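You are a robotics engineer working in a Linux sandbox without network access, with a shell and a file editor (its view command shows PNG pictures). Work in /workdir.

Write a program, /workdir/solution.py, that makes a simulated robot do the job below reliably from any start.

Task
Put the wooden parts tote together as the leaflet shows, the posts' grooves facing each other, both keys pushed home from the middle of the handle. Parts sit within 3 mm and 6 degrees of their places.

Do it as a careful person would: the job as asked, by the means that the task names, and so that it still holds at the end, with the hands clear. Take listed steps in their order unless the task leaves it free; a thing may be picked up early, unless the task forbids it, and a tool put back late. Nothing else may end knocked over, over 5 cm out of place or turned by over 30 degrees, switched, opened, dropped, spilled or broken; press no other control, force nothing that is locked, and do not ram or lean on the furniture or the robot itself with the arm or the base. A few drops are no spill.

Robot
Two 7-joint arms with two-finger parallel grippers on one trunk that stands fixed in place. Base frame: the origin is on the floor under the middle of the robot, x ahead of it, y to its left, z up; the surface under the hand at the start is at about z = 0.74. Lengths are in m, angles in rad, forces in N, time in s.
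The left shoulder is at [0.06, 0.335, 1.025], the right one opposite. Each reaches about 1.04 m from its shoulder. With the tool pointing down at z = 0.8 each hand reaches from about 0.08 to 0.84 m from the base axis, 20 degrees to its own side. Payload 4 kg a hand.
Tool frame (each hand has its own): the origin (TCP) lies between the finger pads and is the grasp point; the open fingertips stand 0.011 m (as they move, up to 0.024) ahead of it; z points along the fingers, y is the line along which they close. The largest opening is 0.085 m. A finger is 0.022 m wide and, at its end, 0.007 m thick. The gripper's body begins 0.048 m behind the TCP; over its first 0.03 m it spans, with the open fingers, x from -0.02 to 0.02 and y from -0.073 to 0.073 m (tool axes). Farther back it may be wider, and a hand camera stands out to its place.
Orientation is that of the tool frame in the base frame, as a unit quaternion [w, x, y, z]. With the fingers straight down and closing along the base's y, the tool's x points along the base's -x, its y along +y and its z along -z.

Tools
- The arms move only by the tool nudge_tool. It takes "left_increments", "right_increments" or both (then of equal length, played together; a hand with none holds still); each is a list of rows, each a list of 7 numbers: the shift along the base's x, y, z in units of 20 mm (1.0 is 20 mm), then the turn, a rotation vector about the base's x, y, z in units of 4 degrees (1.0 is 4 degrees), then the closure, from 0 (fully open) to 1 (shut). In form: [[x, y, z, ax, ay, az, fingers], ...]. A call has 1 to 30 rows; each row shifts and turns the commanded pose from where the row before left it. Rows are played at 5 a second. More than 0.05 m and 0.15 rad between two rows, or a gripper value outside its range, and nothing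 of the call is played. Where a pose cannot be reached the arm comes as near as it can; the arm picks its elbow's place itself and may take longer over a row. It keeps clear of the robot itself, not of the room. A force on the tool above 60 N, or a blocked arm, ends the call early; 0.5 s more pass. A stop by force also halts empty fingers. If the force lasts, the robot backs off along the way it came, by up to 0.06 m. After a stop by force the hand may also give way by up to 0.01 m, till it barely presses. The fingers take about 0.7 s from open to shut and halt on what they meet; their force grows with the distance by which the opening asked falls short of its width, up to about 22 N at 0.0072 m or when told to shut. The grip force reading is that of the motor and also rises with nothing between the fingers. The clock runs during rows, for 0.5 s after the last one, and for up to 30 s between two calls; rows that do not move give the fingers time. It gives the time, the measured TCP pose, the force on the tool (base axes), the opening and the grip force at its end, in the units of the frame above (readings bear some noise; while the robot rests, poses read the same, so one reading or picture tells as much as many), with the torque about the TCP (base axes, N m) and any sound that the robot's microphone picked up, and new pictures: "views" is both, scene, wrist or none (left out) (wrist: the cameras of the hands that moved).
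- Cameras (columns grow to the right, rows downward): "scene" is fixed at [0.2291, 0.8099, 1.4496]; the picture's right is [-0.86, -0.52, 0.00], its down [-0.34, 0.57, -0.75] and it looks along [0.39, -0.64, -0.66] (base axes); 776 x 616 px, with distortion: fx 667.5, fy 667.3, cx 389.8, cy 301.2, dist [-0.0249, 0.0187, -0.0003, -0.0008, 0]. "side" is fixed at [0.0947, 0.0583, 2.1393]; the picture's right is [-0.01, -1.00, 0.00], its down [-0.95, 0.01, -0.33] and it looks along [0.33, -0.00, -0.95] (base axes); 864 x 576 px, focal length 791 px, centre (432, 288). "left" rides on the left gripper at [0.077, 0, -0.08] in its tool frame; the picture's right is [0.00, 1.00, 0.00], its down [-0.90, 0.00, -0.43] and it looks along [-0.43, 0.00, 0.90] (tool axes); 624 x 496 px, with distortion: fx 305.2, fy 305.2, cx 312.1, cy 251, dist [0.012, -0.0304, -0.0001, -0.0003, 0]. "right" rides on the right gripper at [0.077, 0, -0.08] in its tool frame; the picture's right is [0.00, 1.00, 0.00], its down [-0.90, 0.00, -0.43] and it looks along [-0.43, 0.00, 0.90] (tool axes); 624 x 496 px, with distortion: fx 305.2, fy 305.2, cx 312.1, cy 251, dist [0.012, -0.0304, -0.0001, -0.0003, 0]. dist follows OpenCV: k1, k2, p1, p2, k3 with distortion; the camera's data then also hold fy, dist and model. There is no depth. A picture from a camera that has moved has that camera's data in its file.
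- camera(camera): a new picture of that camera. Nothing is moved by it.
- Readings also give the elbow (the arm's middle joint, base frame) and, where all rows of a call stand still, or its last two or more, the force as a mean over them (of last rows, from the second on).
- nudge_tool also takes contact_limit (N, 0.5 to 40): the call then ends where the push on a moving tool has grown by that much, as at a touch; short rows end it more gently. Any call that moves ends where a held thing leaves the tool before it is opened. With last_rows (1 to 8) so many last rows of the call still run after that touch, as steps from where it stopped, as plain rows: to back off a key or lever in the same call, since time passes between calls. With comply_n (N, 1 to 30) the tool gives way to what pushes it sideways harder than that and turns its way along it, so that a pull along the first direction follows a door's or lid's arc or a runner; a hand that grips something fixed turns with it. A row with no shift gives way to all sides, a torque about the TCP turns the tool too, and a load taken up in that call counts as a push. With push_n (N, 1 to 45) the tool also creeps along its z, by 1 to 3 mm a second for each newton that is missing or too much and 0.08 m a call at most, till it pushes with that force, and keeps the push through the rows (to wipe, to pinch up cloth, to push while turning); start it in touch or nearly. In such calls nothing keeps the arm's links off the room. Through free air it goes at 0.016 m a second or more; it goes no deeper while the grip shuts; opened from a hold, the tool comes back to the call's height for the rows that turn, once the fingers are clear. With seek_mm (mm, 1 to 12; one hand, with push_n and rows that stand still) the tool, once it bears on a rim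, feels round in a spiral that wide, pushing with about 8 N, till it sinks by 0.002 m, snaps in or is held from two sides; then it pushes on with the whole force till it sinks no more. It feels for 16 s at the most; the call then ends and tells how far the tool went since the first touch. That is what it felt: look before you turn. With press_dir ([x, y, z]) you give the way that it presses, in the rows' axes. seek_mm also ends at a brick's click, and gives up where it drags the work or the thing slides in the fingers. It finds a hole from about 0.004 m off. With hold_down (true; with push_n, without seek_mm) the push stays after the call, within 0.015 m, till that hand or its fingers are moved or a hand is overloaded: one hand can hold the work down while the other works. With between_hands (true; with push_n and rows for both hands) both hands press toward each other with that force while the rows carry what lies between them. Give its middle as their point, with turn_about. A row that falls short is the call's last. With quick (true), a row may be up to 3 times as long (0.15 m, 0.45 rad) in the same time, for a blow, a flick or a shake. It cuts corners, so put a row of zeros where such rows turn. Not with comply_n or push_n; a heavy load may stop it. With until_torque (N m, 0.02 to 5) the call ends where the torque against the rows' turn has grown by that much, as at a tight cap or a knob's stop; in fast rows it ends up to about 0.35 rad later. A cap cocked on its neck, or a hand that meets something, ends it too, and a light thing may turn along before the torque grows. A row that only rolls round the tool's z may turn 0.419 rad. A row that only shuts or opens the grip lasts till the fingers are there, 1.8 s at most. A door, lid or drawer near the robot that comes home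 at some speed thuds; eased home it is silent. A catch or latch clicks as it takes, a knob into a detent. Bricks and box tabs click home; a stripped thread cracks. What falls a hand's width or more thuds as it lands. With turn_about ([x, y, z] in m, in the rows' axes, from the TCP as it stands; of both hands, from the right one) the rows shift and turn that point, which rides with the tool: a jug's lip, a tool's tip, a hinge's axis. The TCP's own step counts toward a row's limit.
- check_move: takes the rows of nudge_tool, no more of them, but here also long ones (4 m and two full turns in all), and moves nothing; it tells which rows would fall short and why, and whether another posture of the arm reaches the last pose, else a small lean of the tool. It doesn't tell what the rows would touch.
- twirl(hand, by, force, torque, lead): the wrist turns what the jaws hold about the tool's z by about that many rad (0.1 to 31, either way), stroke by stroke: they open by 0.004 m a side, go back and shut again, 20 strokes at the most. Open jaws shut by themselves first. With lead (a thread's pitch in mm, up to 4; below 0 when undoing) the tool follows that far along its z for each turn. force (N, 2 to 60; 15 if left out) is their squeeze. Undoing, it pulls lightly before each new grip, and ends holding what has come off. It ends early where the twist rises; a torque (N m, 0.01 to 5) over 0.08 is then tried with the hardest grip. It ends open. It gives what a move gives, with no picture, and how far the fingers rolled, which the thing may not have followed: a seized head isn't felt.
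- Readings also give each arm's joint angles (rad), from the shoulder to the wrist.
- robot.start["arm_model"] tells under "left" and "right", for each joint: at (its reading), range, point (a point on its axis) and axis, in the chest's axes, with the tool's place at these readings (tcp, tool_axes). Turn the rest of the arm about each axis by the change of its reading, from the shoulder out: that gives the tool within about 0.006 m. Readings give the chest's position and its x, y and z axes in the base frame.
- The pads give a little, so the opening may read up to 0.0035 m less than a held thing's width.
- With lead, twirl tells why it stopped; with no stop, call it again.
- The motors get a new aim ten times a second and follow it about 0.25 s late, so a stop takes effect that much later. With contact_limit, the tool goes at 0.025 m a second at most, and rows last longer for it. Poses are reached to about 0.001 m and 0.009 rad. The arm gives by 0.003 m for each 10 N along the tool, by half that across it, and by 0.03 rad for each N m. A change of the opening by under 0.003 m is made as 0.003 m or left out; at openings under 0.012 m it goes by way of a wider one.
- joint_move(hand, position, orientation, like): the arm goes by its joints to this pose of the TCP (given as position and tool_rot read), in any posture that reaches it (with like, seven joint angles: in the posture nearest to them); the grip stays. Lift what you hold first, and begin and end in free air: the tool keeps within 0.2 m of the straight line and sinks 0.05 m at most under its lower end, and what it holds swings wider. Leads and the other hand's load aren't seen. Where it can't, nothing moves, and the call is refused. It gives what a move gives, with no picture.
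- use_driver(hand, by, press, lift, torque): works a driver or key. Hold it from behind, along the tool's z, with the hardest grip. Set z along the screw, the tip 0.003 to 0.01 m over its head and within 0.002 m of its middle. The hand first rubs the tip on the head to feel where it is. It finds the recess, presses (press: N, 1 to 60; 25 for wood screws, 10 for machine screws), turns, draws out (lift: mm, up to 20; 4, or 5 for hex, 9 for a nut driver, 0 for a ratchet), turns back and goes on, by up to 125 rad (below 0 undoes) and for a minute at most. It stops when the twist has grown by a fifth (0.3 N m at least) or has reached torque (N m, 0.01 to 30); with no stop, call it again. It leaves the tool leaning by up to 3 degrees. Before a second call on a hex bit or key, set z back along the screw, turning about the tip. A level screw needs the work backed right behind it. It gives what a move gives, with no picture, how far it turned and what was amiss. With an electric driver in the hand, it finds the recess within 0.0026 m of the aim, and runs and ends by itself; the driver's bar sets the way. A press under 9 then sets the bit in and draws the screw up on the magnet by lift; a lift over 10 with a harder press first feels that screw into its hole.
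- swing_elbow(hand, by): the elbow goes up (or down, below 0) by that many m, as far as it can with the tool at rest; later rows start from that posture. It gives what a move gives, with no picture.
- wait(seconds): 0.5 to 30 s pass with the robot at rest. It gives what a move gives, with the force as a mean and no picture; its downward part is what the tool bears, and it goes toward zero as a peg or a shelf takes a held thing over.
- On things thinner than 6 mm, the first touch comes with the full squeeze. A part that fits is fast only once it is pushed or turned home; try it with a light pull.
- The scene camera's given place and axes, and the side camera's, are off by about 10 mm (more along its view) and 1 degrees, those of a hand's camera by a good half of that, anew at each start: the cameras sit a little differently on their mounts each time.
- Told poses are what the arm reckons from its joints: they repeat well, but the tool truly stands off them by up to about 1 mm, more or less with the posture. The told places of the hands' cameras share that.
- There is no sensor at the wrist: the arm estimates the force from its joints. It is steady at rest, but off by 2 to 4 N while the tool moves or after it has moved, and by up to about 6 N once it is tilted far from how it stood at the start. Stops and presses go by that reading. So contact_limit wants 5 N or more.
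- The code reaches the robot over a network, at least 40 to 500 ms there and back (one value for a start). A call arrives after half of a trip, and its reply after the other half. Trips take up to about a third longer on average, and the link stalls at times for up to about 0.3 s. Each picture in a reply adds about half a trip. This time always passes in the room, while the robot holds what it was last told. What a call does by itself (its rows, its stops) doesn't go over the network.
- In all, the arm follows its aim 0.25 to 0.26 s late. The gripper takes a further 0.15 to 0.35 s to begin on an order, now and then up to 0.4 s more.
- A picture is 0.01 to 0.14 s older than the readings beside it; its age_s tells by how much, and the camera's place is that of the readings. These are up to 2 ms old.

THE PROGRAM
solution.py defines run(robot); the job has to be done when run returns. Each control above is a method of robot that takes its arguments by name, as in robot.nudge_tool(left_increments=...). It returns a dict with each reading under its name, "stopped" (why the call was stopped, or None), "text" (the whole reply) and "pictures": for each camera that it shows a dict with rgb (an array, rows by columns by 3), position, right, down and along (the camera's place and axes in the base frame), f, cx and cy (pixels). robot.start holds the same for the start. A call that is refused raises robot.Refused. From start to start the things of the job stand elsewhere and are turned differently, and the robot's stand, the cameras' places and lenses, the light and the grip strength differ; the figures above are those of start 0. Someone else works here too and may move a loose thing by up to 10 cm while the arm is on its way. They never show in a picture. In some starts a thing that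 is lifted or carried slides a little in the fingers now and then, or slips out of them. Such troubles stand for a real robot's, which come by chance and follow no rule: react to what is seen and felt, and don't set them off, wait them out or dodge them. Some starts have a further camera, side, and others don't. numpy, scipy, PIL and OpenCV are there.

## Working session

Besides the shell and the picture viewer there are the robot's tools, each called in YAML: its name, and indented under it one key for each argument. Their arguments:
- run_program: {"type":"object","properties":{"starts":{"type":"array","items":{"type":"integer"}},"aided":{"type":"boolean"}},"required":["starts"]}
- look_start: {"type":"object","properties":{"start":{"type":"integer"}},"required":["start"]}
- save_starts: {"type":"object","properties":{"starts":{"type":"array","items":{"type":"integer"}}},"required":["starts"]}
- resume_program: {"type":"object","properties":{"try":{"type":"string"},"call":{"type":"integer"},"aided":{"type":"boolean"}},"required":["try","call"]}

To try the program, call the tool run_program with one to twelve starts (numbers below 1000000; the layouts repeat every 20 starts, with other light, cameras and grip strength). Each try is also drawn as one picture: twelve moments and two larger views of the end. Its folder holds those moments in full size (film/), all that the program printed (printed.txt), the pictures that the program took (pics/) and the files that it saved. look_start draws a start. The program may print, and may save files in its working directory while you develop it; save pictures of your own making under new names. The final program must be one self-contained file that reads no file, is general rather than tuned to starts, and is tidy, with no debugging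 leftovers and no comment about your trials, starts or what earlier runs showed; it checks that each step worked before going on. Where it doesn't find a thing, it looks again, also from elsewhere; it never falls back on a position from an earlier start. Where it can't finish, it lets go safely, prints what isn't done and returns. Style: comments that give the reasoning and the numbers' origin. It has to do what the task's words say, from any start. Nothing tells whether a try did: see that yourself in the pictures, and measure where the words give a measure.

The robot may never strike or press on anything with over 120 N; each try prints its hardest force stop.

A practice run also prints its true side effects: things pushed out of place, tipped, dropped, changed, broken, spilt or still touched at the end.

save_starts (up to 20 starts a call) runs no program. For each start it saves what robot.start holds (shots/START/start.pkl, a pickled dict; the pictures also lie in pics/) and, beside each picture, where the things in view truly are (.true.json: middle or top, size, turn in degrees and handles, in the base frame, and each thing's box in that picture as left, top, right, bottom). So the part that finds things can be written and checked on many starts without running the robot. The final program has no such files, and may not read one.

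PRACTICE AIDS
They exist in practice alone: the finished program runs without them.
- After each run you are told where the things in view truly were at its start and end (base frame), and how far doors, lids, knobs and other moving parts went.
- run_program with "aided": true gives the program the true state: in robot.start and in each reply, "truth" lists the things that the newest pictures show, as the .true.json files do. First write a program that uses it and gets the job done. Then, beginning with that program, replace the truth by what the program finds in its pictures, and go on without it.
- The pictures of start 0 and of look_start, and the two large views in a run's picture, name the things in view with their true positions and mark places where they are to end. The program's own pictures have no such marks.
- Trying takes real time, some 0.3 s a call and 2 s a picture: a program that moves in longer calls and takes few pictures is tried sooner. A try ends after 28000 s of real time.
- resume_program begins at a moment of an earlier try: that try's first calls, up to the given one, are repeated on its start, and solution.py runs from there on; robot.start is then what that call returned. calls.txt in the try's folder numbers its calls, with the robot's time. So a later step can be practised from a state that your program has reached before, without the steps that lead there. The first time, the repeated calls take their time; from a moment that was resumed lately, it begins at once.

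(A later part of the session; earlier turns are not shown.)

```bash
cd /workdir && wc -l src/*.py && cat src/30_arm.py
```

```text
   223 src/00_geometry.py
   152 src/10_kit.py
   317 src/20_vision.py
   302 src/25_loose.py
   273 src/30_arm.py
   378 src/40_cell.py
   880 src/50_job.py
  2525 total


# ---------------------------------------------------------------- the arms

UPPER_ARM, FOREARM, WRIST = 420.8, 314.3, 310     # from the arm model; the last is wrist to TCP
LONGEST = 729                                     # shoulder to wrist, with the elbow still bent by 15 degrees
ARM_PLAY = (1, 1, 1, 0.2, 0.2, 0.2)               # how far the tool truly stands off its reading
GRIP_PLAY = (1, 0.6, 1, 0.4, 1, 0.4)              # the pads fix a part's plane; within it, it is less sure
FIRM = 130                                        # mm2 on a pad; with less, a part has thrice that play
PAD_MIDDLE = 12                                   # the fingers touch a part around this far behind their tips
PAD_GIVE = 4                                      # the opening may read 3.5 mm less than a held part's width
ROW_MM, ROW_DEGREES = 20, 4                       # the units of nudge_tool's rows
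LIMBS = [prism([circle(0, 0, 130)], -60, length + 60) for length in (UPPER_ARM, FOREARM)] + [
    prism([circle(0, 0, 110)], -50, 90)]


def angle_about(axis, a, b):
    return np.degrees(np.arctan2((np.cross(a, b) * axis).sum(-1), (a * b).sum(-1)))


def wrist_angles(tools, forearm):
    """The wrist's bend and the last joint's roll (0: the camera on the side away from the forearm)."""
    hinge = unit(np.cross(forearm, tools[..., :3, 2]))
    bend = np.degrees(np.arccos(np.clip((unit(forearm) * tools[..., :3, 2]).sum(-1), -1, 1)))
    return hinge, bend, angle_about(tools[..., :3, 2], hinge, -tools[..., :3, 1])


# Besides the joints' places: the shoulder's distance and bearing to the wrist, how far the upper arm leans from upright
# toward it, and the angles of the last three joints.
Posture = namedtuple('Posture', 'elbow wrist span bearing lean twist bend roll')
# The tool's pose in a part's frame, the part's width between the pads, how much less than the best
# the hold is liked, and how many mm2 of the part lie against a pad.
Grasp = namedtuple('Grasp', 'tool width cost area')


class Hand:
    """One arm: its readings, its reach, and the calls that move it."""

    def __init__(self, name, cell):
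        self.name, self.cell = name, cell
        start = cell.robot.start
        shoulder = np.array(start['arm_model'][name]['point'][1]) @ start['chest axes']
        self.shoulder = 1000 * (shoulder + start['chest position'])
        self.picture = start['pictures'][name]
        self.mount = Link(CAMERA, (6, 6, 6, 0.7, 0.7, 0.7))     # the camera's stated uncertainty
        self.link, self.load, self.width, self.area = Link(SAME), None, 0, 0
        self.read(start)
        self.aim, self.goal, self.closure = self.tool, self.tool, 0
        self.mishaps = []       # the poses that it was bound for when something went wrong

    def read(self, reply):
        w, x, y, z = reply[self.name + '_tool_rot']
        self.tool = shift(*1000 * np.array(reply[self.name + '_position']))
        self.tool[:3, :3] = Rotation.from_quat((x, y, z, w)).as_matrix()
        self.elbow = 1000 * np.array(reply[self.name + '_elbow'])
        self.gap = 1000 * reply[self.name + '_finger_gap']
        #DEV self.force, self.joints = np.array(reply[self.name + '_contact_force']), np.degrees(reply[self.name + '_joint angles']).round()
        # The shoulder has two postures for each place of the elbow; in this one its stops keep the elbow from rising.
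        self.flipped = reply[self.name + '_joint angles'][1] < 0
        self.relink(self.link.slack)

    def relink(self, slack=(0,) * 6):
        """Views keep the link of their moment, so the hand goes on with a new one."""
        self.link = Link(self.tool, ARM_PLAY)
        self.link.slack = np.array(slack, float)
        if self.load:
            self.load.links = (self.link, *self.load.links[1:])

    def reading_for(self, now, then):
        """The tool reading at which something that rides on the tool goes from one pose to another."""
        return then @ inv(now) @ self.tool

    def hold(self, part, grasp):
        """Makes a part ride on the tool.  It can slide and turn about the middle of the pads."""
        pads = shift(z=fingertip(grasp.width) - PAD_MIDDLE)
        play = np.multiply(GRIP_PLAY, 1 if grasp.area >= FIRM else 3)
        part.links = self.link, Link(pads, play), Link(inv(grasp.tool @ pads))
        self.load, self.width, self.area = part, grasp.width, grasp.area

    @property
    def grasp(self):
        return Grasp(inv(self.load.pose) @ self.link.pose, self.width, 0, self.area)

    @property
    def shape(self):
        return hand_shape(round(self.gap)).at(self.link.pose)

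    def body(self, tool=None):
        """The whole arm, as it stands or as it would at a tool pose."""
        tool, elbow = (self.tool, self.elbow) if tool is None else (tool, self.posture(tool).elbow)
        joints = self.shoulder, elbow, carry(tool, -WRIST * Z), tool[:3, 3]
        side = np.cross(joints[2] - joints[0], Z)
        return join(hand_shape(round(self.gap)).at(tool),
                    *(limb.at(frame(a, side, b - a)) for limb, a, b in zip(LIMBS, joints, joints[1:])))

    # ---- reach

    def posture(self, tools):
        """The arm's posture, with the elbow straight up, for one tool pose or an array of them."""
        wrist = tools[..., :3, 3] - WRIST * tools[..., :3, 2]
        span = norm(wrist - self.shoulder, axis=-1, keepdims=True)
        out = (wrist - self.shoulder) / span
        along = (UPPER_ARM ** 2 - FOREARM ** 2 + span ** 2) / (2 * span)
        level = unit(np.cross(Z, out))
        elbow = self.shoulder + along * out + np.sqrt(np.maximum(UPPER_ARM ** 2 - along ** 2, 0)) * np.cross(out, level)
        hinge, bend, roll = wrist_angles(tools, wrist - elbow)
        return Posture(elbow, wrist, span[..., 0], angle_about(Z, Y, level), angle_about(level, Z, elbow - self.shoulder),
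                       angle_about(unit(wrist - elbow), level, hinge), bend, roll)

    def strain(self, tools):
        """0 for an easy pose, more toward the limits, and endless beyond them.  The joints end at a bend
        of 117 and a roll of 175 degrees.  Near a bend of 0 the wrist would have to flip, and near a lean of 0
        the shoulder, which then takes up to 90 degrees more than the bearing."""
        p = self.posture(tools)
        share = np.stack([(p.span - 680) / (LONGEST - 680), (400 - p.span) / 100, (abs(p.bearing) - 60) / 22, (22 - p.lean) / 20,
                          (abs(p.twist) - 70) / 50, (p.bend - 95) / 18, (40 - p.bend) / 20, (abs(p.roll) - 120) / 42], -1).clip(0)
        return np.where(share.max(-1) > 1, np.inf, (share ** 2).sum(-1))

    def dislike(self, tool):
        """As strain, for coming near a pose at which something went wrong, so that the next attempt differs."""
        return sum(max(2 - apart(tool @ CAMERA, other @ CAMERA)[0] / 75, 0) for other in self.mishaps)

    def leaned(self, tool, longest=LONGEST - 6):
        """The pose itself, or where that is too far, the least tilt of it that brings the wrist in reach."""
        back, home = -tool[:3, 2], self.shoulder - tool[:3, 3]
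        allowed = (WRIST ** 2 + home @ home - longest ** 2) / (2 * WRIST * norm(home))
        excess = np.arccos(np.clip(back @ unit(home), -1, 1)) - np.arccos(np.clip(allowed, -1, 1))
        return turn(np.cross(back, home), np.degrees(excess), tool[:3, 3]) @ tool if excess > 0 else tool

    def roll_now(self):
        return wrist_angles(self.tool, carry(self.tool, -WRIST * Z) - self.elbow)[2]

    def can_follow(self, tools, roll, leeway):
        """Whether the arm gets through these poses from the given roll, without winding past its stop.
        It may begin outside the limits, as long as it gets no worse than by a leeway."""
        p = self.posture(np.array(tools))
        rolls = np.unwrap(np.r_[roll, p.roll], period=360)[1:]
        limits = ((p.span, LONGEST), (-p.span, -300), (abs(p.bearing), 85), (-p.lean, 3),
                  (abs(p.twist), 125), (p.bend, 114), (-p.bend, -15), (abs(rolls), 166))
        return abs(rolls[-1]) < 175 and all(values.max() <= max(limit, values[0] + leeway) for values, limit in limits)

    def arm_clearance(self, tools, obstacles):
        """How near the limbs' surfaces come to a shape.  They are up to 60 mm thick about their axes, and
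        the elbow may have drifted 110 mm outward."""
        p = self.posture(np.array(tools))
        ends = np.broadcast_to(self.shoulder, p.elbow.shape), p.elbow, p.wrist, p.wrist + 70 * np.array(tools)[:, :3, 2]
        axes = [point for a, b in zip(ends, ends[1:]) for point in np.linspace(a, b, 7)[2:]]
        drifted = p.elbow + 110 * np.sign(self.shoulder[1]) * unit(np.cross(Z, p.wrist - self.shoulder))
        return obstacles.distance(np.concatenate(axes + [drifted]), 100).min() - 60

    def legs(self, path):
        """A path in pieces, in each of which the elbow drifts little; the less, the nearer it is to the wall.
        It drifts as the tool turns, by up to 5 mm a degree, and fast while the upper arm is nearly upright."""
        postures = self.posture(np.array(path))
        rooms = ROOM.at(self.cell.kit.pose).distance(postures.elbow, 290) - 150
        leg, drift = [], 0
        for last, tool, lean, room in zip([self.tool] + path, path, postures.lean, rooms):
            leg.append(tool)
            drift += max(20, 5 * apart(last, tool)[1], 50 * (lean < 14))
            if drift >= room or tool is path[-1]:
                yield leg
                leg, drift = [], 0

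    # ---- moving

    def play(self, tools, gap=None, **options):
        """Takes the tool through the poses.  Returns why it was stopped, or None."""
        if gap is not None:
            self.closure = float(np.clip(1 - gap / WIDEST, 0, 1))
        poses = [self.aim]
        for tool in tools:
            poses += line(poses[-1], tool, 36, 8)
        rows = [[*(b[:3, 3] - a[:3, 3]) / ROW_MM, *np.degrees(untwist(b @ inv(a))[3:]) / ROW_DEGREES, self.closure]
                for a, b in zip(poses, poses[1:])]
        stopped = None
        for k in range(0, len(rows), 30):
            stopped = self.cell.call('nudge_tool', **{self.name + '_increments': np.array(rows[k:k + 30]).tolist()}, **options)
            if stopped:
                break
        # The rows go on from the commanded pose, which no reading tells.  The joints stick and slip
        # about it by some 0.3 mm, so it is tracked as a running mean of the readings.
        length, degrees = apart(poses[-1], self.tool)
        lost = stopped or length > 2.5 or degrees > 1
        self.aim = self.tool if lost else poses[-1] @ twist(0.35 * untwist(inv(poses[-1]) @ self.tool))
        #DEV log('   play', self.name, len(rows), options or '', 'err', (self.tool - poses[-1])[:3, 3].round(1), round(degrees, 2), 'F', self.force, 'gap', round(self.gap, 1), 'swivel', round(self.swivel()), 'roll', round(self.roll_now()), 'q', self.joints, 'FLIPPED' * bool(self.flipped), stopped or '', level=2)
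        self.cell.check_loads()
        return stopped

    def move(self, *tools, **options):
        """As play, with a last row at rest, in which the arm catches up."""
        return self.play([*tools, tools[-1]], **options)

    def set_gap(self, gap):
        self.play([self.aim], gap=gap)

    def swivel(self):
        """How far the elbow stands from straight up, in degrees about the line to the wrist."""
        p = self.posture(self.tool)
        out = unit(p.wrist - self.shoulder)
        return angle_about(out, np.cross(out, Z), np.cross(out, self.elbow - self.shoulder))

    def raise_elbow(self):
        """The elbow drifts aside as the tool turns: outward it would meet the room's wall, inward the trunk."""
        lift = self.posture(self.tool).elbow[2] - self.elbow[2]
        if abs(self.swivel()) > 18 and lift > 6:
            #DEV before = self.swivel()
            self.cell.call('swing_elbow', hand=self.name, by=float(lift + 15) / 1000)
            self.aim = self.tool
            #DEV log('   raised elbow', self.name, round(lift), 'swivel', round(before), round(self.swivel()), 'q', self.joints, level=2)


def turnings(start, goal):
    """Ways from one orientation to another, each as its angle and a function of the progress: spinning
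    about the vertical or about the tool, the short or the long way round."""
    a, b = Rotation.from_matrix(start[:3, :3]), Rotation.from_matrix(goal[:3, :3])
    about_z = Rotation.from_rotvec
    for upright in (True, False):
        x, y, z, w = (b * a.inv() if upright else a.inv() * b).as_quat(canonical=True)
        short = 2 * np.arctan2(z, w)
        for spin in (short, short - np.copysign(2 * np.pi, short)):
            rest = (about_z(-spin * Z) * b * a.inv() if upright else a.inv() * b * about_z(-spin * Z)).as_rotvec()

            def at(t, upright=upright, spin=spin, rest=rest):
                spun, tilted = about_z(np.outer(t, spin * Z)), Rotation.from_rotvec(np.outer(t, rest))
                return (spun * tilted * a if upright else a * tilted * spun).as_matrix()
            yield np.degrees(np.hypot(spin, norm(rest))), at


def routes(hand, start, goal):
    """Paths to try, the plainest first: up, across while turning, and down; then the same by way of a
    point nearer the shoulder or to either side."""
    top = max(start[2, 3], goal[2, 3])
    middle = (start[:3, 3] + goal[:3, 3]) / 2
    inward = unit((hand.shoulder - middle) * (1, 1, 0))
    detours = [0 * X, 120 * inward, 240 * inward, 140 * np.cross(Z, inward), -140 * np.cross(Z, inward), -120 * inward]
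    longest = max(LONGEST - 12, *hand.posture(np.array([start, goal])).span)
    for detour, rise in itertools.product(detours, (None, 0, 40, 80, 130, 190, 260)):
        a, b = (start, goal) if rise is None else (shift(z=top + rise - pose[2, 3]) @ pose for pose in (start, goal))
        corners = np.array([a[:3, 3], (a[:3, 3] + b[:3, 3]) / 2 + detour, b[:3, 3]])
        for degrees, orientation in turnings(start, goal):
            n = int(max(norm(np.diff(corners, axis=0), axis=1).sum() / 28, degrees / 7)) + 2
            t = np.linspace(0, 1, n)
            across = np.tile(SAME, (n, 1, 1))
            across[:, :3, :3] = orientation(t)
            across[:, :3, 3] = np.transpose([np.interp(t, (0, 0.5, 1), c) for c in corners.T])
            yield [start] + [hand.leaned(tool, longest) for tool in line(start, a)[:-1] + list(across) + line(b, goal)]


def grown_route(hand, start, goal, free):
    """A path for when no plain one will do, or None.  From either end grows a tree of straight moves that `free`
    allows: by turns, one reaches out for an easy pose taken at random, and the other for where that one got to."""
    random = np.random.default_rng(0)
    low, high = np.sort([start[:3, 3], goal[:3, 3]], 0) + [(-200, -200, 0), (200, 200, 250)]
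    trees = [[start]], [[goal]]

    def reach(tree, aim):
        path = min(tree, key=lambda path: np.dot(apart(path[-1], aim), (1, 3)))
        for tool in line(path[-1], aim):
            if not free([path[-1], tool]):
                return path, False
            path = path + [tool]
            tree.append(path)
        return path, True

    aims = [shift(z=60) @ start, shift(z=60) @ goal] + [
        frame(random.uniform(low, high), random.normal(size=3), random.normal(size=3) * 0.4 - Z) for _ in range(400)]
    for k, aim in enumerate(aims):
        if k < 2 or hand.strain(aim) < 1:
            one, _ = reach(trees[k % 2], aim)
            other, met = reach(trees[1 - k % 2], one[-1])
            if met:
                return (one + other[-2::-1])[::1 - 2 * (k % 2)]
    return None
```

```bash
cd /workdir && cat src/40_cell.py
```

```text
# ---------------------------------------------------------------- the robot at the board

RACK_PLAY = (0.5, 1, 0.1, 0.1, 0.4, 0.4)      # how loosely a rack holds a part
BASE_PLAY = (0.7, 0.7, 0, 0, 0, 0.3)          # the stops leave the base 1 mm each way
ROUTE_MARGIN = 15                             # the arm cuts corners a little, and lags behind its aim
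TRUNK = join(box(0, 0, 380, 1000, 600, 930), box(0, 0, 240, 240, 930, 1700))     # with room to spare
EASEL_PLAY = (10, 25, 0, 0, 0, 4)             # the easel stands loose behind the board
# Where a loose part may lie: from the table's front edge to the leaflet's top, and on top of the tote at most.
TABLE_SPAN = np.array([(-222, -640, -20), (320, 640, 190)])
# From 380 mm a hand's camera takes in some 700 x 450 mm.
SWEEP = [(-50, -330, 0), (0, 0, 0), (-50, 330, 0), (150, -250, 0), (150, 250, 0), (-50, -520, 0), (-50, 520, 0)]


class Cell:
    """The two hands and all that is known of the things on the board."""

    def __init__(self, robot):
        self.robot = robot
        self.hands = [Hand(name, self) for name in ('left', 'right')]
        self.kit = Link(SAME)
        self.base = Thing(BASE, self.kit, Link(SAME, BASE_PLAY))
        self.parts = [Thing(kind, self.kit, Link(shift(x, y, z), RACK_PLAY)) for kind, x, y, z, _ in RACKED]
        self.lost = []      # the parts that are yet to be looked for, each where it is likeliest to be
        self.first_views = []
        self.easel = Thing(EASEL, self.kit, Link(shift(165, 0, -BOARD)))
        self.board = [Thing(kind, self.kit) for kind in (GREEN_MAT, RIM, FIXTURES, SURROUNDINGS)] + [self.base, self.easel]

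    @property
    def things(self):
        return self.board + self.parts

    def other(self, hand):
        return self.hands[hand is self.hands[0]]

    def call(self, control, **arguments):
        """Uses one of the robot's controls and takes in its readings.  Returns why it stopped, or None."""
        try:
            reply = getattr(self.robot, control)(**arguments)
        except self.robot.Refused as refusal:
            raise Trouble(f'{control} was refused: {refusal}') from refusal
        for hand in self.hands:
            hand.read(reply)
        return reply['stopped']

    def check_loads(self):
        for hand in self.hands:
            if hand.load and hand.gap < hand.width - PAD_GIVE:
                part, hand.load = hand.load, None
                self.lose(part, part.solid.points[:, 2].min() - TABLE_Z - BOARD)
                raise Trouble(f'the {part.kind.name} slipped out of the fingers')

    def lose(self, part, fall=0):
        self.parts.remove(part)
        self.lost.append(Thing(part.kind, Link(shift(z=-fall) @ part.pose)))

    def blockers(self):
        """The hands as they hide things from the cameras, a little too large to be on the safe side."""
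        return join(*(hand.shape for hand in self.hands)).grown(2)

    def shoot(self, hand):
        hand.picture = self.robot.camera(camera=hand.name)['pictures'][hand.name]
        return View(hand.picture, self.blockers(), hand.link, hand.mount)

    def look(self, *hands):
        """New views.  An arm's reading is off by up to 4 px, differently in each posture, so each view is first
        lined up with all that it shows; otherwise a loose part's model would take up the error."""
        views = [self.shoot(hand) for hand in hands]
        for view in views:
            fit([view], self.things, (7, 5, 4, 2), links=view.links[:1])
        return views

    # ---- getting about

    def obstacles(self, *left_out):
        """All that stands still: the robot's trunk, and the things that no hand holds."""
        held = [hand.load for hand in self.hands]
        return join(TRUNK, *(thing.solid for thing in self.things + self.lost if thing not in (*left_out, *held)))

    def other_arm(self, hand):
        """The other arm, with room for the distance that the robot itself keeps between its arms."""
        other = self.other(hand)
        return join(other.body().grown(15), *([other.load.solid] if other.load else []))

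    def in_hand(self, hand, gap=None):
        shape = hand_shape(round(hand.gap if gap is None else gap))
        return join(shape, hand.load.solid.at(inv(hand.link.pose))) if hand.load else shape

    @staticmethod
    def is_clear(hand, shape, tools, obstacles, margin, arm_margin=10):
        """Whether a shape on the tool keeps a margin (one for all poses, or one each), and the arm its own."""
        margins = np.broadcast_to(margin, len(tools))
        # A coarse pass, from the path's middle outward, finds most collisions early.
        order = sorted(range(len(tools)), key=lambda k: (k % 6 > 0, abs(2 * k - len(tools))))
        return (hand.arm_clearance(tools, obstacles) >= arm_margin
                and all(clearance(shape, tools[k], obstacles, margins[k]) >= margins[k] for k in order))

    def route(self, hand, shape, start, goal, obstacles, roll, insist=False):
        """A clear path, or None.  Straight above its ends it may be as tight as the ends themselves are."""
        tight = [clearance(shape, end, obstacles, ROUTE_MARGIN + 2) - 2 for end in (start, goal)]
        arm_margin = min(10, hand.arm_clearance([start, goal], obstacles) - 5)

        def margin(tool):
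            return max(min(ROUTE_MARGIN, *(least + 0.2 * norm((tool - end)[:2, 3]) + 20 * norm((tool - end)[:3, :3])
                                           for least, end in zip(tight, (start, goal)))), 0.2)

        def free(path):
            if not hand.can_follow(path, *((roll, 3) if path[0] is start else (hand.posture(path[0]).roll, 0))):
                return False
            tools = [tool for a, b in zip(path, path[1:]) for tool in line(a, b, 15, 4)]
            return self.is_clear(hand, shape, tools, obstacles, [margin(tool) for tool in tools], arm_margin)

        path = next(filter(free, routes(hand, start, goal)), None) or insist and grown_route(hand, start, goal, free)
        return path[1:] if path else None

    def travel(self, hand, goal, gap=None, onward=()):
        """Takes a hand to a pose through free air.  If the other arm stands in the way, or where the
        hand is to go afterwards, that one is parked first."""
        if gap is not None:
            self.spread(hand, gap)
        hand.raise_elbow()
        shape, path = self.in_hand(hand), None
        if self.is_clear(hand, shape, [goal, *onward], self.other_arm(hand), ROUTE_MARGIN):
            path = self.way_to(hand, goal)
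        if not path:
            self.park(self.other(hand))
            path = self.way_to(hand, goal, True)
        self.follow(hand, path)

    def way_to(self, hand, goal, insist=False):
        obstacles = join(self.obstacles(), self.other_arm(hand))
        return self.route(hand, self.in_hand(hand), hand.tool, goal, obstacles, hand.roll_now(), insist)

    @staticmethod
    def lifted(shape, tool, obstacles):
        """The first pose straight above a tool pose at which a shape on it is out of any rack or joint."""
        above = [shift(z=height) @ tool for height in range(0, 121, 6)]
        return next((pose for pose in above if clearance(shape, pose, obstacles, 4) >= 4), above[-1])

    def rise(self, hand):
        tool = self.lifted(self.in_hand(hand), hand.tool, self.obstacles())
        if hand.play(line(hand.tool, tool, 4), contact_limit=20):
            raise Trouble(f'the {hand.name} hand is caught')

    def spread(self, hand, gap=WIDEST):
        """Sets an empty hand's opening, high enough for the fingers to meet nothing on their way."""
        if abs(gap - hand.gap) > 3:
            swept = join(*(hand_shape(round(between)) for between in np.linspace(hand.gap, gap, 6)))
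            tool = self.lifted(swept, hand.tool, self.obstacles())
            if apart(tool, hand.tool)[0]:
                hand.move(hand.leaned(tool), contact_limit=20)
            hand.set_gap(gap)

    def follow(self, hand, path):
        if not path:
            raise Trouble(f'the {hand.name} hand has no clear way')
        hand.relink()
        hand.goal = path[-1]
        for leg in hand.legs(path):
            stopped = hand.move(*leg) if leg[-1] is path[-1] else hand.play(leg)
            if stopped:
                raise Trouble(stopped)
            hand.raise_elbow()
            length, degrees = apart(hand.tool, leg[-1])
            if (length > 4 or degrees > 2) and (hand.move(leg[-1]) or apart(hand.tool, leg[-1])[0] > 6):
                raise FellShort(f'the {hand.name} hand fell short')

    def parking(self, hand):
        """Over the board's end on the hand's own side, well above the tallest part, the camera outward."""
        side = np.sign(hand.shoulder[1])
        return frame((510, self.kit.pose[1, 3] + 420 * side, TABLE_Z + 330), -X * side, -Z)

    def park(self, hand):
        if apart(hand.tool, self.parking(hand))[0] > 10:
            hand.raise_elbow()
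            self.follow(hand, self.way_to(hand, self.parking(hand), True))

    def unflip(self, hand):
        """Takes an arm by its joints into the posture that all plans assume.  The tool may stray by 200 mm
        and sink by 50 mm on the way, so this is done high over everything."""
        goal = shift(z=50) @ self.parking(hand)
        hand.move(hand.leaned(shift(z=max(goal[2, 3] - hand.tool[2, 3], 0)) @ hand.tool), contact_limit=20)
        x, y, z, w = Rotation.from_matrix(goal[:3, :3]).as_quat().tolist()
        self.call('joint_move', hand=hand.name, position=(goal[:3, 3] / 1000).tolist(), orientation=[w, x, y, z],
                  like=[0, 0.5, 0, 1.3, 0, 1.3, 0])
        hand.aim = hand.tool
        #DEV log('UNFLIP', hand.name, hand.joints, round(hand.swivel()), round(hand.roll_now()))

    def vantages(self, hand, target, distances, elevations, margin=18, keep_free=()):
        """Tool poses, the easiest first, that are in reach, keep clear, and have the camera on a point.
        The point comes 8 degrees above the picture's middle, away from the fingers."""
        tools, bearings = [], []
        for bearing, elevation, distance, roll in itertools.product(range(0, 360, 30), elevations, distances, range(0, 360, 90)):
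            out = carry(turn(Z, bearing) @ turn(Y, -elevation), X)
            camera = frame(target + distance * out, carry(turn(Z, bearing), X), -out) @ turn(Z, roll) @ turn(X, -8)
            tools.append(camera @ inv(hand.mount.pose))
            bearings.append((bearing, elevation))
        strains = hand.strain(np.array(tools))
        obstacles = join(self.obstacles(), self.other_arm(hand), *keep_free)
        served = set()
        for k in np.argsort(strains + 0.002 * norm(np.array(tools)[:, :3, 3] - target, axis=1), kind='stable'):
            if strains[k] < 1.2 and bearings[k] not in served and self.is_clear(
                    hand, self.in_hand(hand), [tools[k]], obstacles, margin):
                served.add(bearings[k])
                yield tools[k]

    def try_travel(self, hand, goals):
        """Goes to the first of the poses that has a clear way with the other arm where it is."""
        hand.raise_elbow()
        for goal, insist in [(goal, False) for goal in goals[:6]] + [(goal, True) for goal in goals[:1]]:
            path = self.way_to(hand, goal, insist)
            if path:
                self.follow(hand, path)
                return True
        return False

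    # ---- the first look

    def find_kit(self):
        """Finds the board to about 20 mm, from the cameras' stated places; the hands' are the better ones."""
        for attempt in range(2):
            found = []
            for name in ('left', 'right', 'scene'):
                picture = self.robot.camera(camera=name)['pictures'][name] if attempt else self.robot.start['pictures'][name]
                eye = frame(1000 * np.array(picture['position']), picture['down'], picture['along'])
                found.append(find_board(View(picture, None, Link(eye)), range(-40, 41, 2)))
            # A third of the mat, or 70000 mm2, leaves no doubt.
            pose, area = next((f for f in found if f[1] > 70000), max(found, key=lambda f: f[1]))
            if area > 30000:
                return self.kit.set(pose)
            for hand in self.hands:
                hand.move(shift(z=100) @ hand.tool)
        raise Trouble('the board was not found')

    def survey(self):
        """Finds the board exactly, and where each camera truly sits on its hand, from views that differ
        as much as may be in their turn; then which way the posts' grooves face."""
        views = self.first_views
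        for hand in self.hands:
            hand.raise_elbow()
        for hand in self.hands:
            self.park(self.other(hand))
            side = np.sign(hand.shoulder[1])
            for spot in ((-100, 270 * side, 40), (-40, 150 * side, 20), (-100, 270 * side, 40), (0, 60 * side, 20)):
                taken = [view.links[0].home for view in views if view.links[1] is hand.mount]
                goals = list(self.vantages(hand, carry(self.kit.pose, spot), (270, 330), (50, 70), 45))
                goals.sort(key=lambda goal: -min([apart(goal, tool)[1] for tool in taken] + [90])
                           + 20 * hand.strain(goal) + 0.1 * apart(goal, hand.tool)[1])
                if self.try_travel(hand, goals):
                    views.append(self.shoot(hand))
        views = self.calibrate(views)
        for post in self.parts:
            if post.kind is POST:
                read_grooves(views, self.things, post)

    def find_leaflet(self):
        """The hands work close in front of it, and its print is not to be mistaken for parts."""
        views = self.look_round(carry(self.easel.pose, (25, 0, 60)), 420, 2)
        card, link = Thing(CARD, *self.easel.links), self.easel.links[-1]
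        moves = [(x, y, 0, 0, 0, np.radians(yaw)) for x in range(-20, 21, 2) for y in range(-24, 25, 2) for yaw in np.arange(-7, 7.1, 0.5)]
        start, results = link.home, []
        for y in range(-160, 161, 40):
            link.set(start @ shift(y=y), EASEL_PLAY)
            link.slack = vote(views, self.things + [card], card, moves)[0]
            results.append((fit(views, self.things + [card], (6, 4, 3, 2), only=card)[card].found, link.pose))
        link.set(max(results, key=lambda result: result[0])[1])
        #DEV log('leaflet', link.home[:2, 3].round(1), np.degrees(untwist(link.home)[5]).round(1), round(borne_out(views, self.things + [card], card), 2))

    def finds_kit(self, view):
        """Lets a view loose to find the kit by itself.  The mat's pattern gives the camera's place but
        not its height, so a few heights are tried.  Returns whether the kit's edges then fall into place."""
        arm, results = view.links[0], []
        arm.set(arm.home, (30, 30, 30, 3, 3, 3))
        for height in range(-28, 29, 7):
            arm.slack = untwist(inv(arm.home) @ shift(z=height) @ arm.home)
            seen, _ = find_board(view, np.degrees(untwist(self.kit.pose)[5]) + np.arange(-4, 5))
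            arm.slack = untwist(inv(arm.home) @ self.kit.pose @ inv(seen) @ arm.pose)
            tally = fit([view], self.things, (12, 10, 8, 6, 4, 3, 2), links=[arm])
            found, expected = np.sum([tally[thing] for thing in self.things if thing.kind is not POST], 0)
            results.append((found / max(expected, 150), arm.slack))
        arm.set(arm.home, ARM_PLAY)
        share, arm.slack = max(results, key=lambda result: result[0])
        #DEV log('view', round(share, 2), sum(r[0] > share - 0.03 for r in results), arm.slack.round(3))
        return share > 0.65

    def calibrate(self, views):
        """Once each view has found the kit, the arms' readings are believed again, and what is left
        over is the cameras' mounts and the kit's place.  Returns the views that were of use."""
        good = list(filter(self.finds_kit, views))
        if any(sum(view.links[1] is hand.mount for view in good) < 2 for hand in self.hands):
            raise Trouble('the cameras could not be calibrated on the kit')
        self.kit.set(self.kit.pose, (30, 30, 1, 0.05, 0.05, 3))
        fit(good, self.things, (3, 3, 3, 2, 2, 1.5))
        #DEV log('kit', untwist(self.kit.pose).round(3), *[(h.name, h.mount.slack[:3].round(2), np.degrees(h.mount.slack[3:]).round(2)) for h in self.hands])
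        #DEV log('arm slack', np.array([np.r_[v.links[0].slack[:3], np.degrees(v.links[0].slack[3:])] for v in good]).round(2))
        for link in [self.kit] + [hand.mount for hand in self.hands]:
            link.set(link.pose)
        for hand in self.hands:
            hand.relink()
        return good

    # ---- finding what lies loose

    def look_round(self, point, size, count):
        """Views of a place on the board from directions as different as may be, for things up to a size."""
        ways, views = [], []
        distances, elevations, margin = ((150, 190), (35, 50, 70), 25) if size < 50 else ((size / 2 + 170, size / 2 + 220), (45, 70), 60)
        for hand in sorted(self.hands, key=lambda hand: (bool(hand.load), norm(hand.shoulder - point))):
            if len(views) < count and not hand.load:
                self.park(self.other(hand))
                self.spread(hand)
                goals = list(self.vantages(hand, point, distances, elevations, margin))
                if len(goals) < 2 * count:
                    goals += self.vantages(hand, point, np.add(distances, 90), (*elevations, 85), margin)
                solid = self.obstacles()

                def way(goal):
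                    return unit(carry(goal, CAMERA[:3, 3]) - point)

                def novelty(goal):
                    return min([np.degrees(norm(way(goal) - other)) for other in ways] + [60])

                def merit(goal):
                    hidden = solid.distance(point + np.outer(np.arange(25, 150, 3), way(goal)), 1).min() < 1
                    return novelty(goal) - 60 * hidden - 20 * (hand.strain(goal) + hand.dislike(goal)) - 0.1 * apart(goal, hand.tool)[1]
                for _ in range(count - len(views)):
                    try:
                        if not self.try_travel(hand, sorted((goal for goal in goals if novelty(goal) > 8), key=merit, reverse=True)):
                            break
                    except FellShort:
                        hand.mishaps.append(hand.goal)
                    ways.append(way(hand.tool))
                    views += self.look(hand)
        return views

    def patches(self, kind, views):
        """Points on the table where the views show something of a kind's colour and about its size."""
        usual = norm(skin(kind)[1], axis=1).sum() / 4     # a body's mean outline is a quarter of its surface
        found = [(point, area / usual) for view in views for point, area in Sight(view, self.things).blobs(kind.colour)]
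        low, high = TABLE_SPAN
        return [(point, share) for point, share in found
                if 0.12 < share < 4 and all(low < carry(inv(self.kit.pose), point)) and all(carry(inv(self.kit.pose), point) < high)]

    def audit(self, views):
        """A falling part may knock others over.  Gives up the poses of those that some views ought to show plainly, and don't."""
        for thing, (found, expected) in support(marks_in(views, self.things), self.things).items():
            #DEV if thing in self.parts and expected > 60 and found < 0.55 * expected: log('   audit', thing.kind.name, round(found), round(expected))
            if thing in self.parts and self.base.own not in thing.links and expected > 100 and found < 0.3 * expected:
                self.lose(thing)

    def suspects(self, kind, views, spot):
        """Points around a spot at which some views show what may be a part, the likeliest first."""
        patches = sorted(self.patches(kind, views), key=lambda patch: abs(np.log(patch[1])) + norm(patch[0] - spot) / 300)
        #DEV log('  patches', kind.name, [(*(p - self.kit.pose[:3, 3]).round().tolist(), round(float(a), 2)) for p, a in patches])
        if len(views) > 2 and kind is not KEY and (part := locate(kind, views, self.things, spot, self.kit, False)):
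            yield carry(part.pose, middle_of(kind))
        yield from (point for point, _ in patches[:3])

    def search(self, kind, spots, seen=()):
        """Looks for a part around some spots on the board: in the views already seen, if any, then from one side
        and then from three.  Whatever could be the part gets a close look.  Returns the part, or None."""
        size = np.ptp(kind.shape.corners, axis=(0, 1)).max()
        checked = []
        for count, spot in itertools.product((0, 1, 3), carry(self.kit.pose, spots)):
            for point in self.suspects(kind, self.look_round(spot, 400, count) if count else seen, spot):
                if sum(norm(point - other) < 20 + size / 4 for other in checked) <= (count == 3):
                    checked.append(point)
                    views = self.look_round(point, size, 4)
                    patch = [p for p, _ in self.patches(kind, views) if norm(p - point) < 15 + size / 3]
                    if views and (part := locate(kind, views, self.things, np.median(patch or [point], axis=0), self.kit, bool(patch))):
                        part.own.set(part.own.pose, FOUND_PLAY)
                        #DEV log('FOUND', kind.name, carry(part.own.pose, middle_of(kind)).round(1), 'up', part.pose[2, :3].round(2), 'heading', round(angle_about(Z, X, part.pose[:3, 1] * (1, 1, 0))))
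                        #DEV truth('found')
                        self.parts.append(part)
                        self.audit(views)
                        return part
        return None
```

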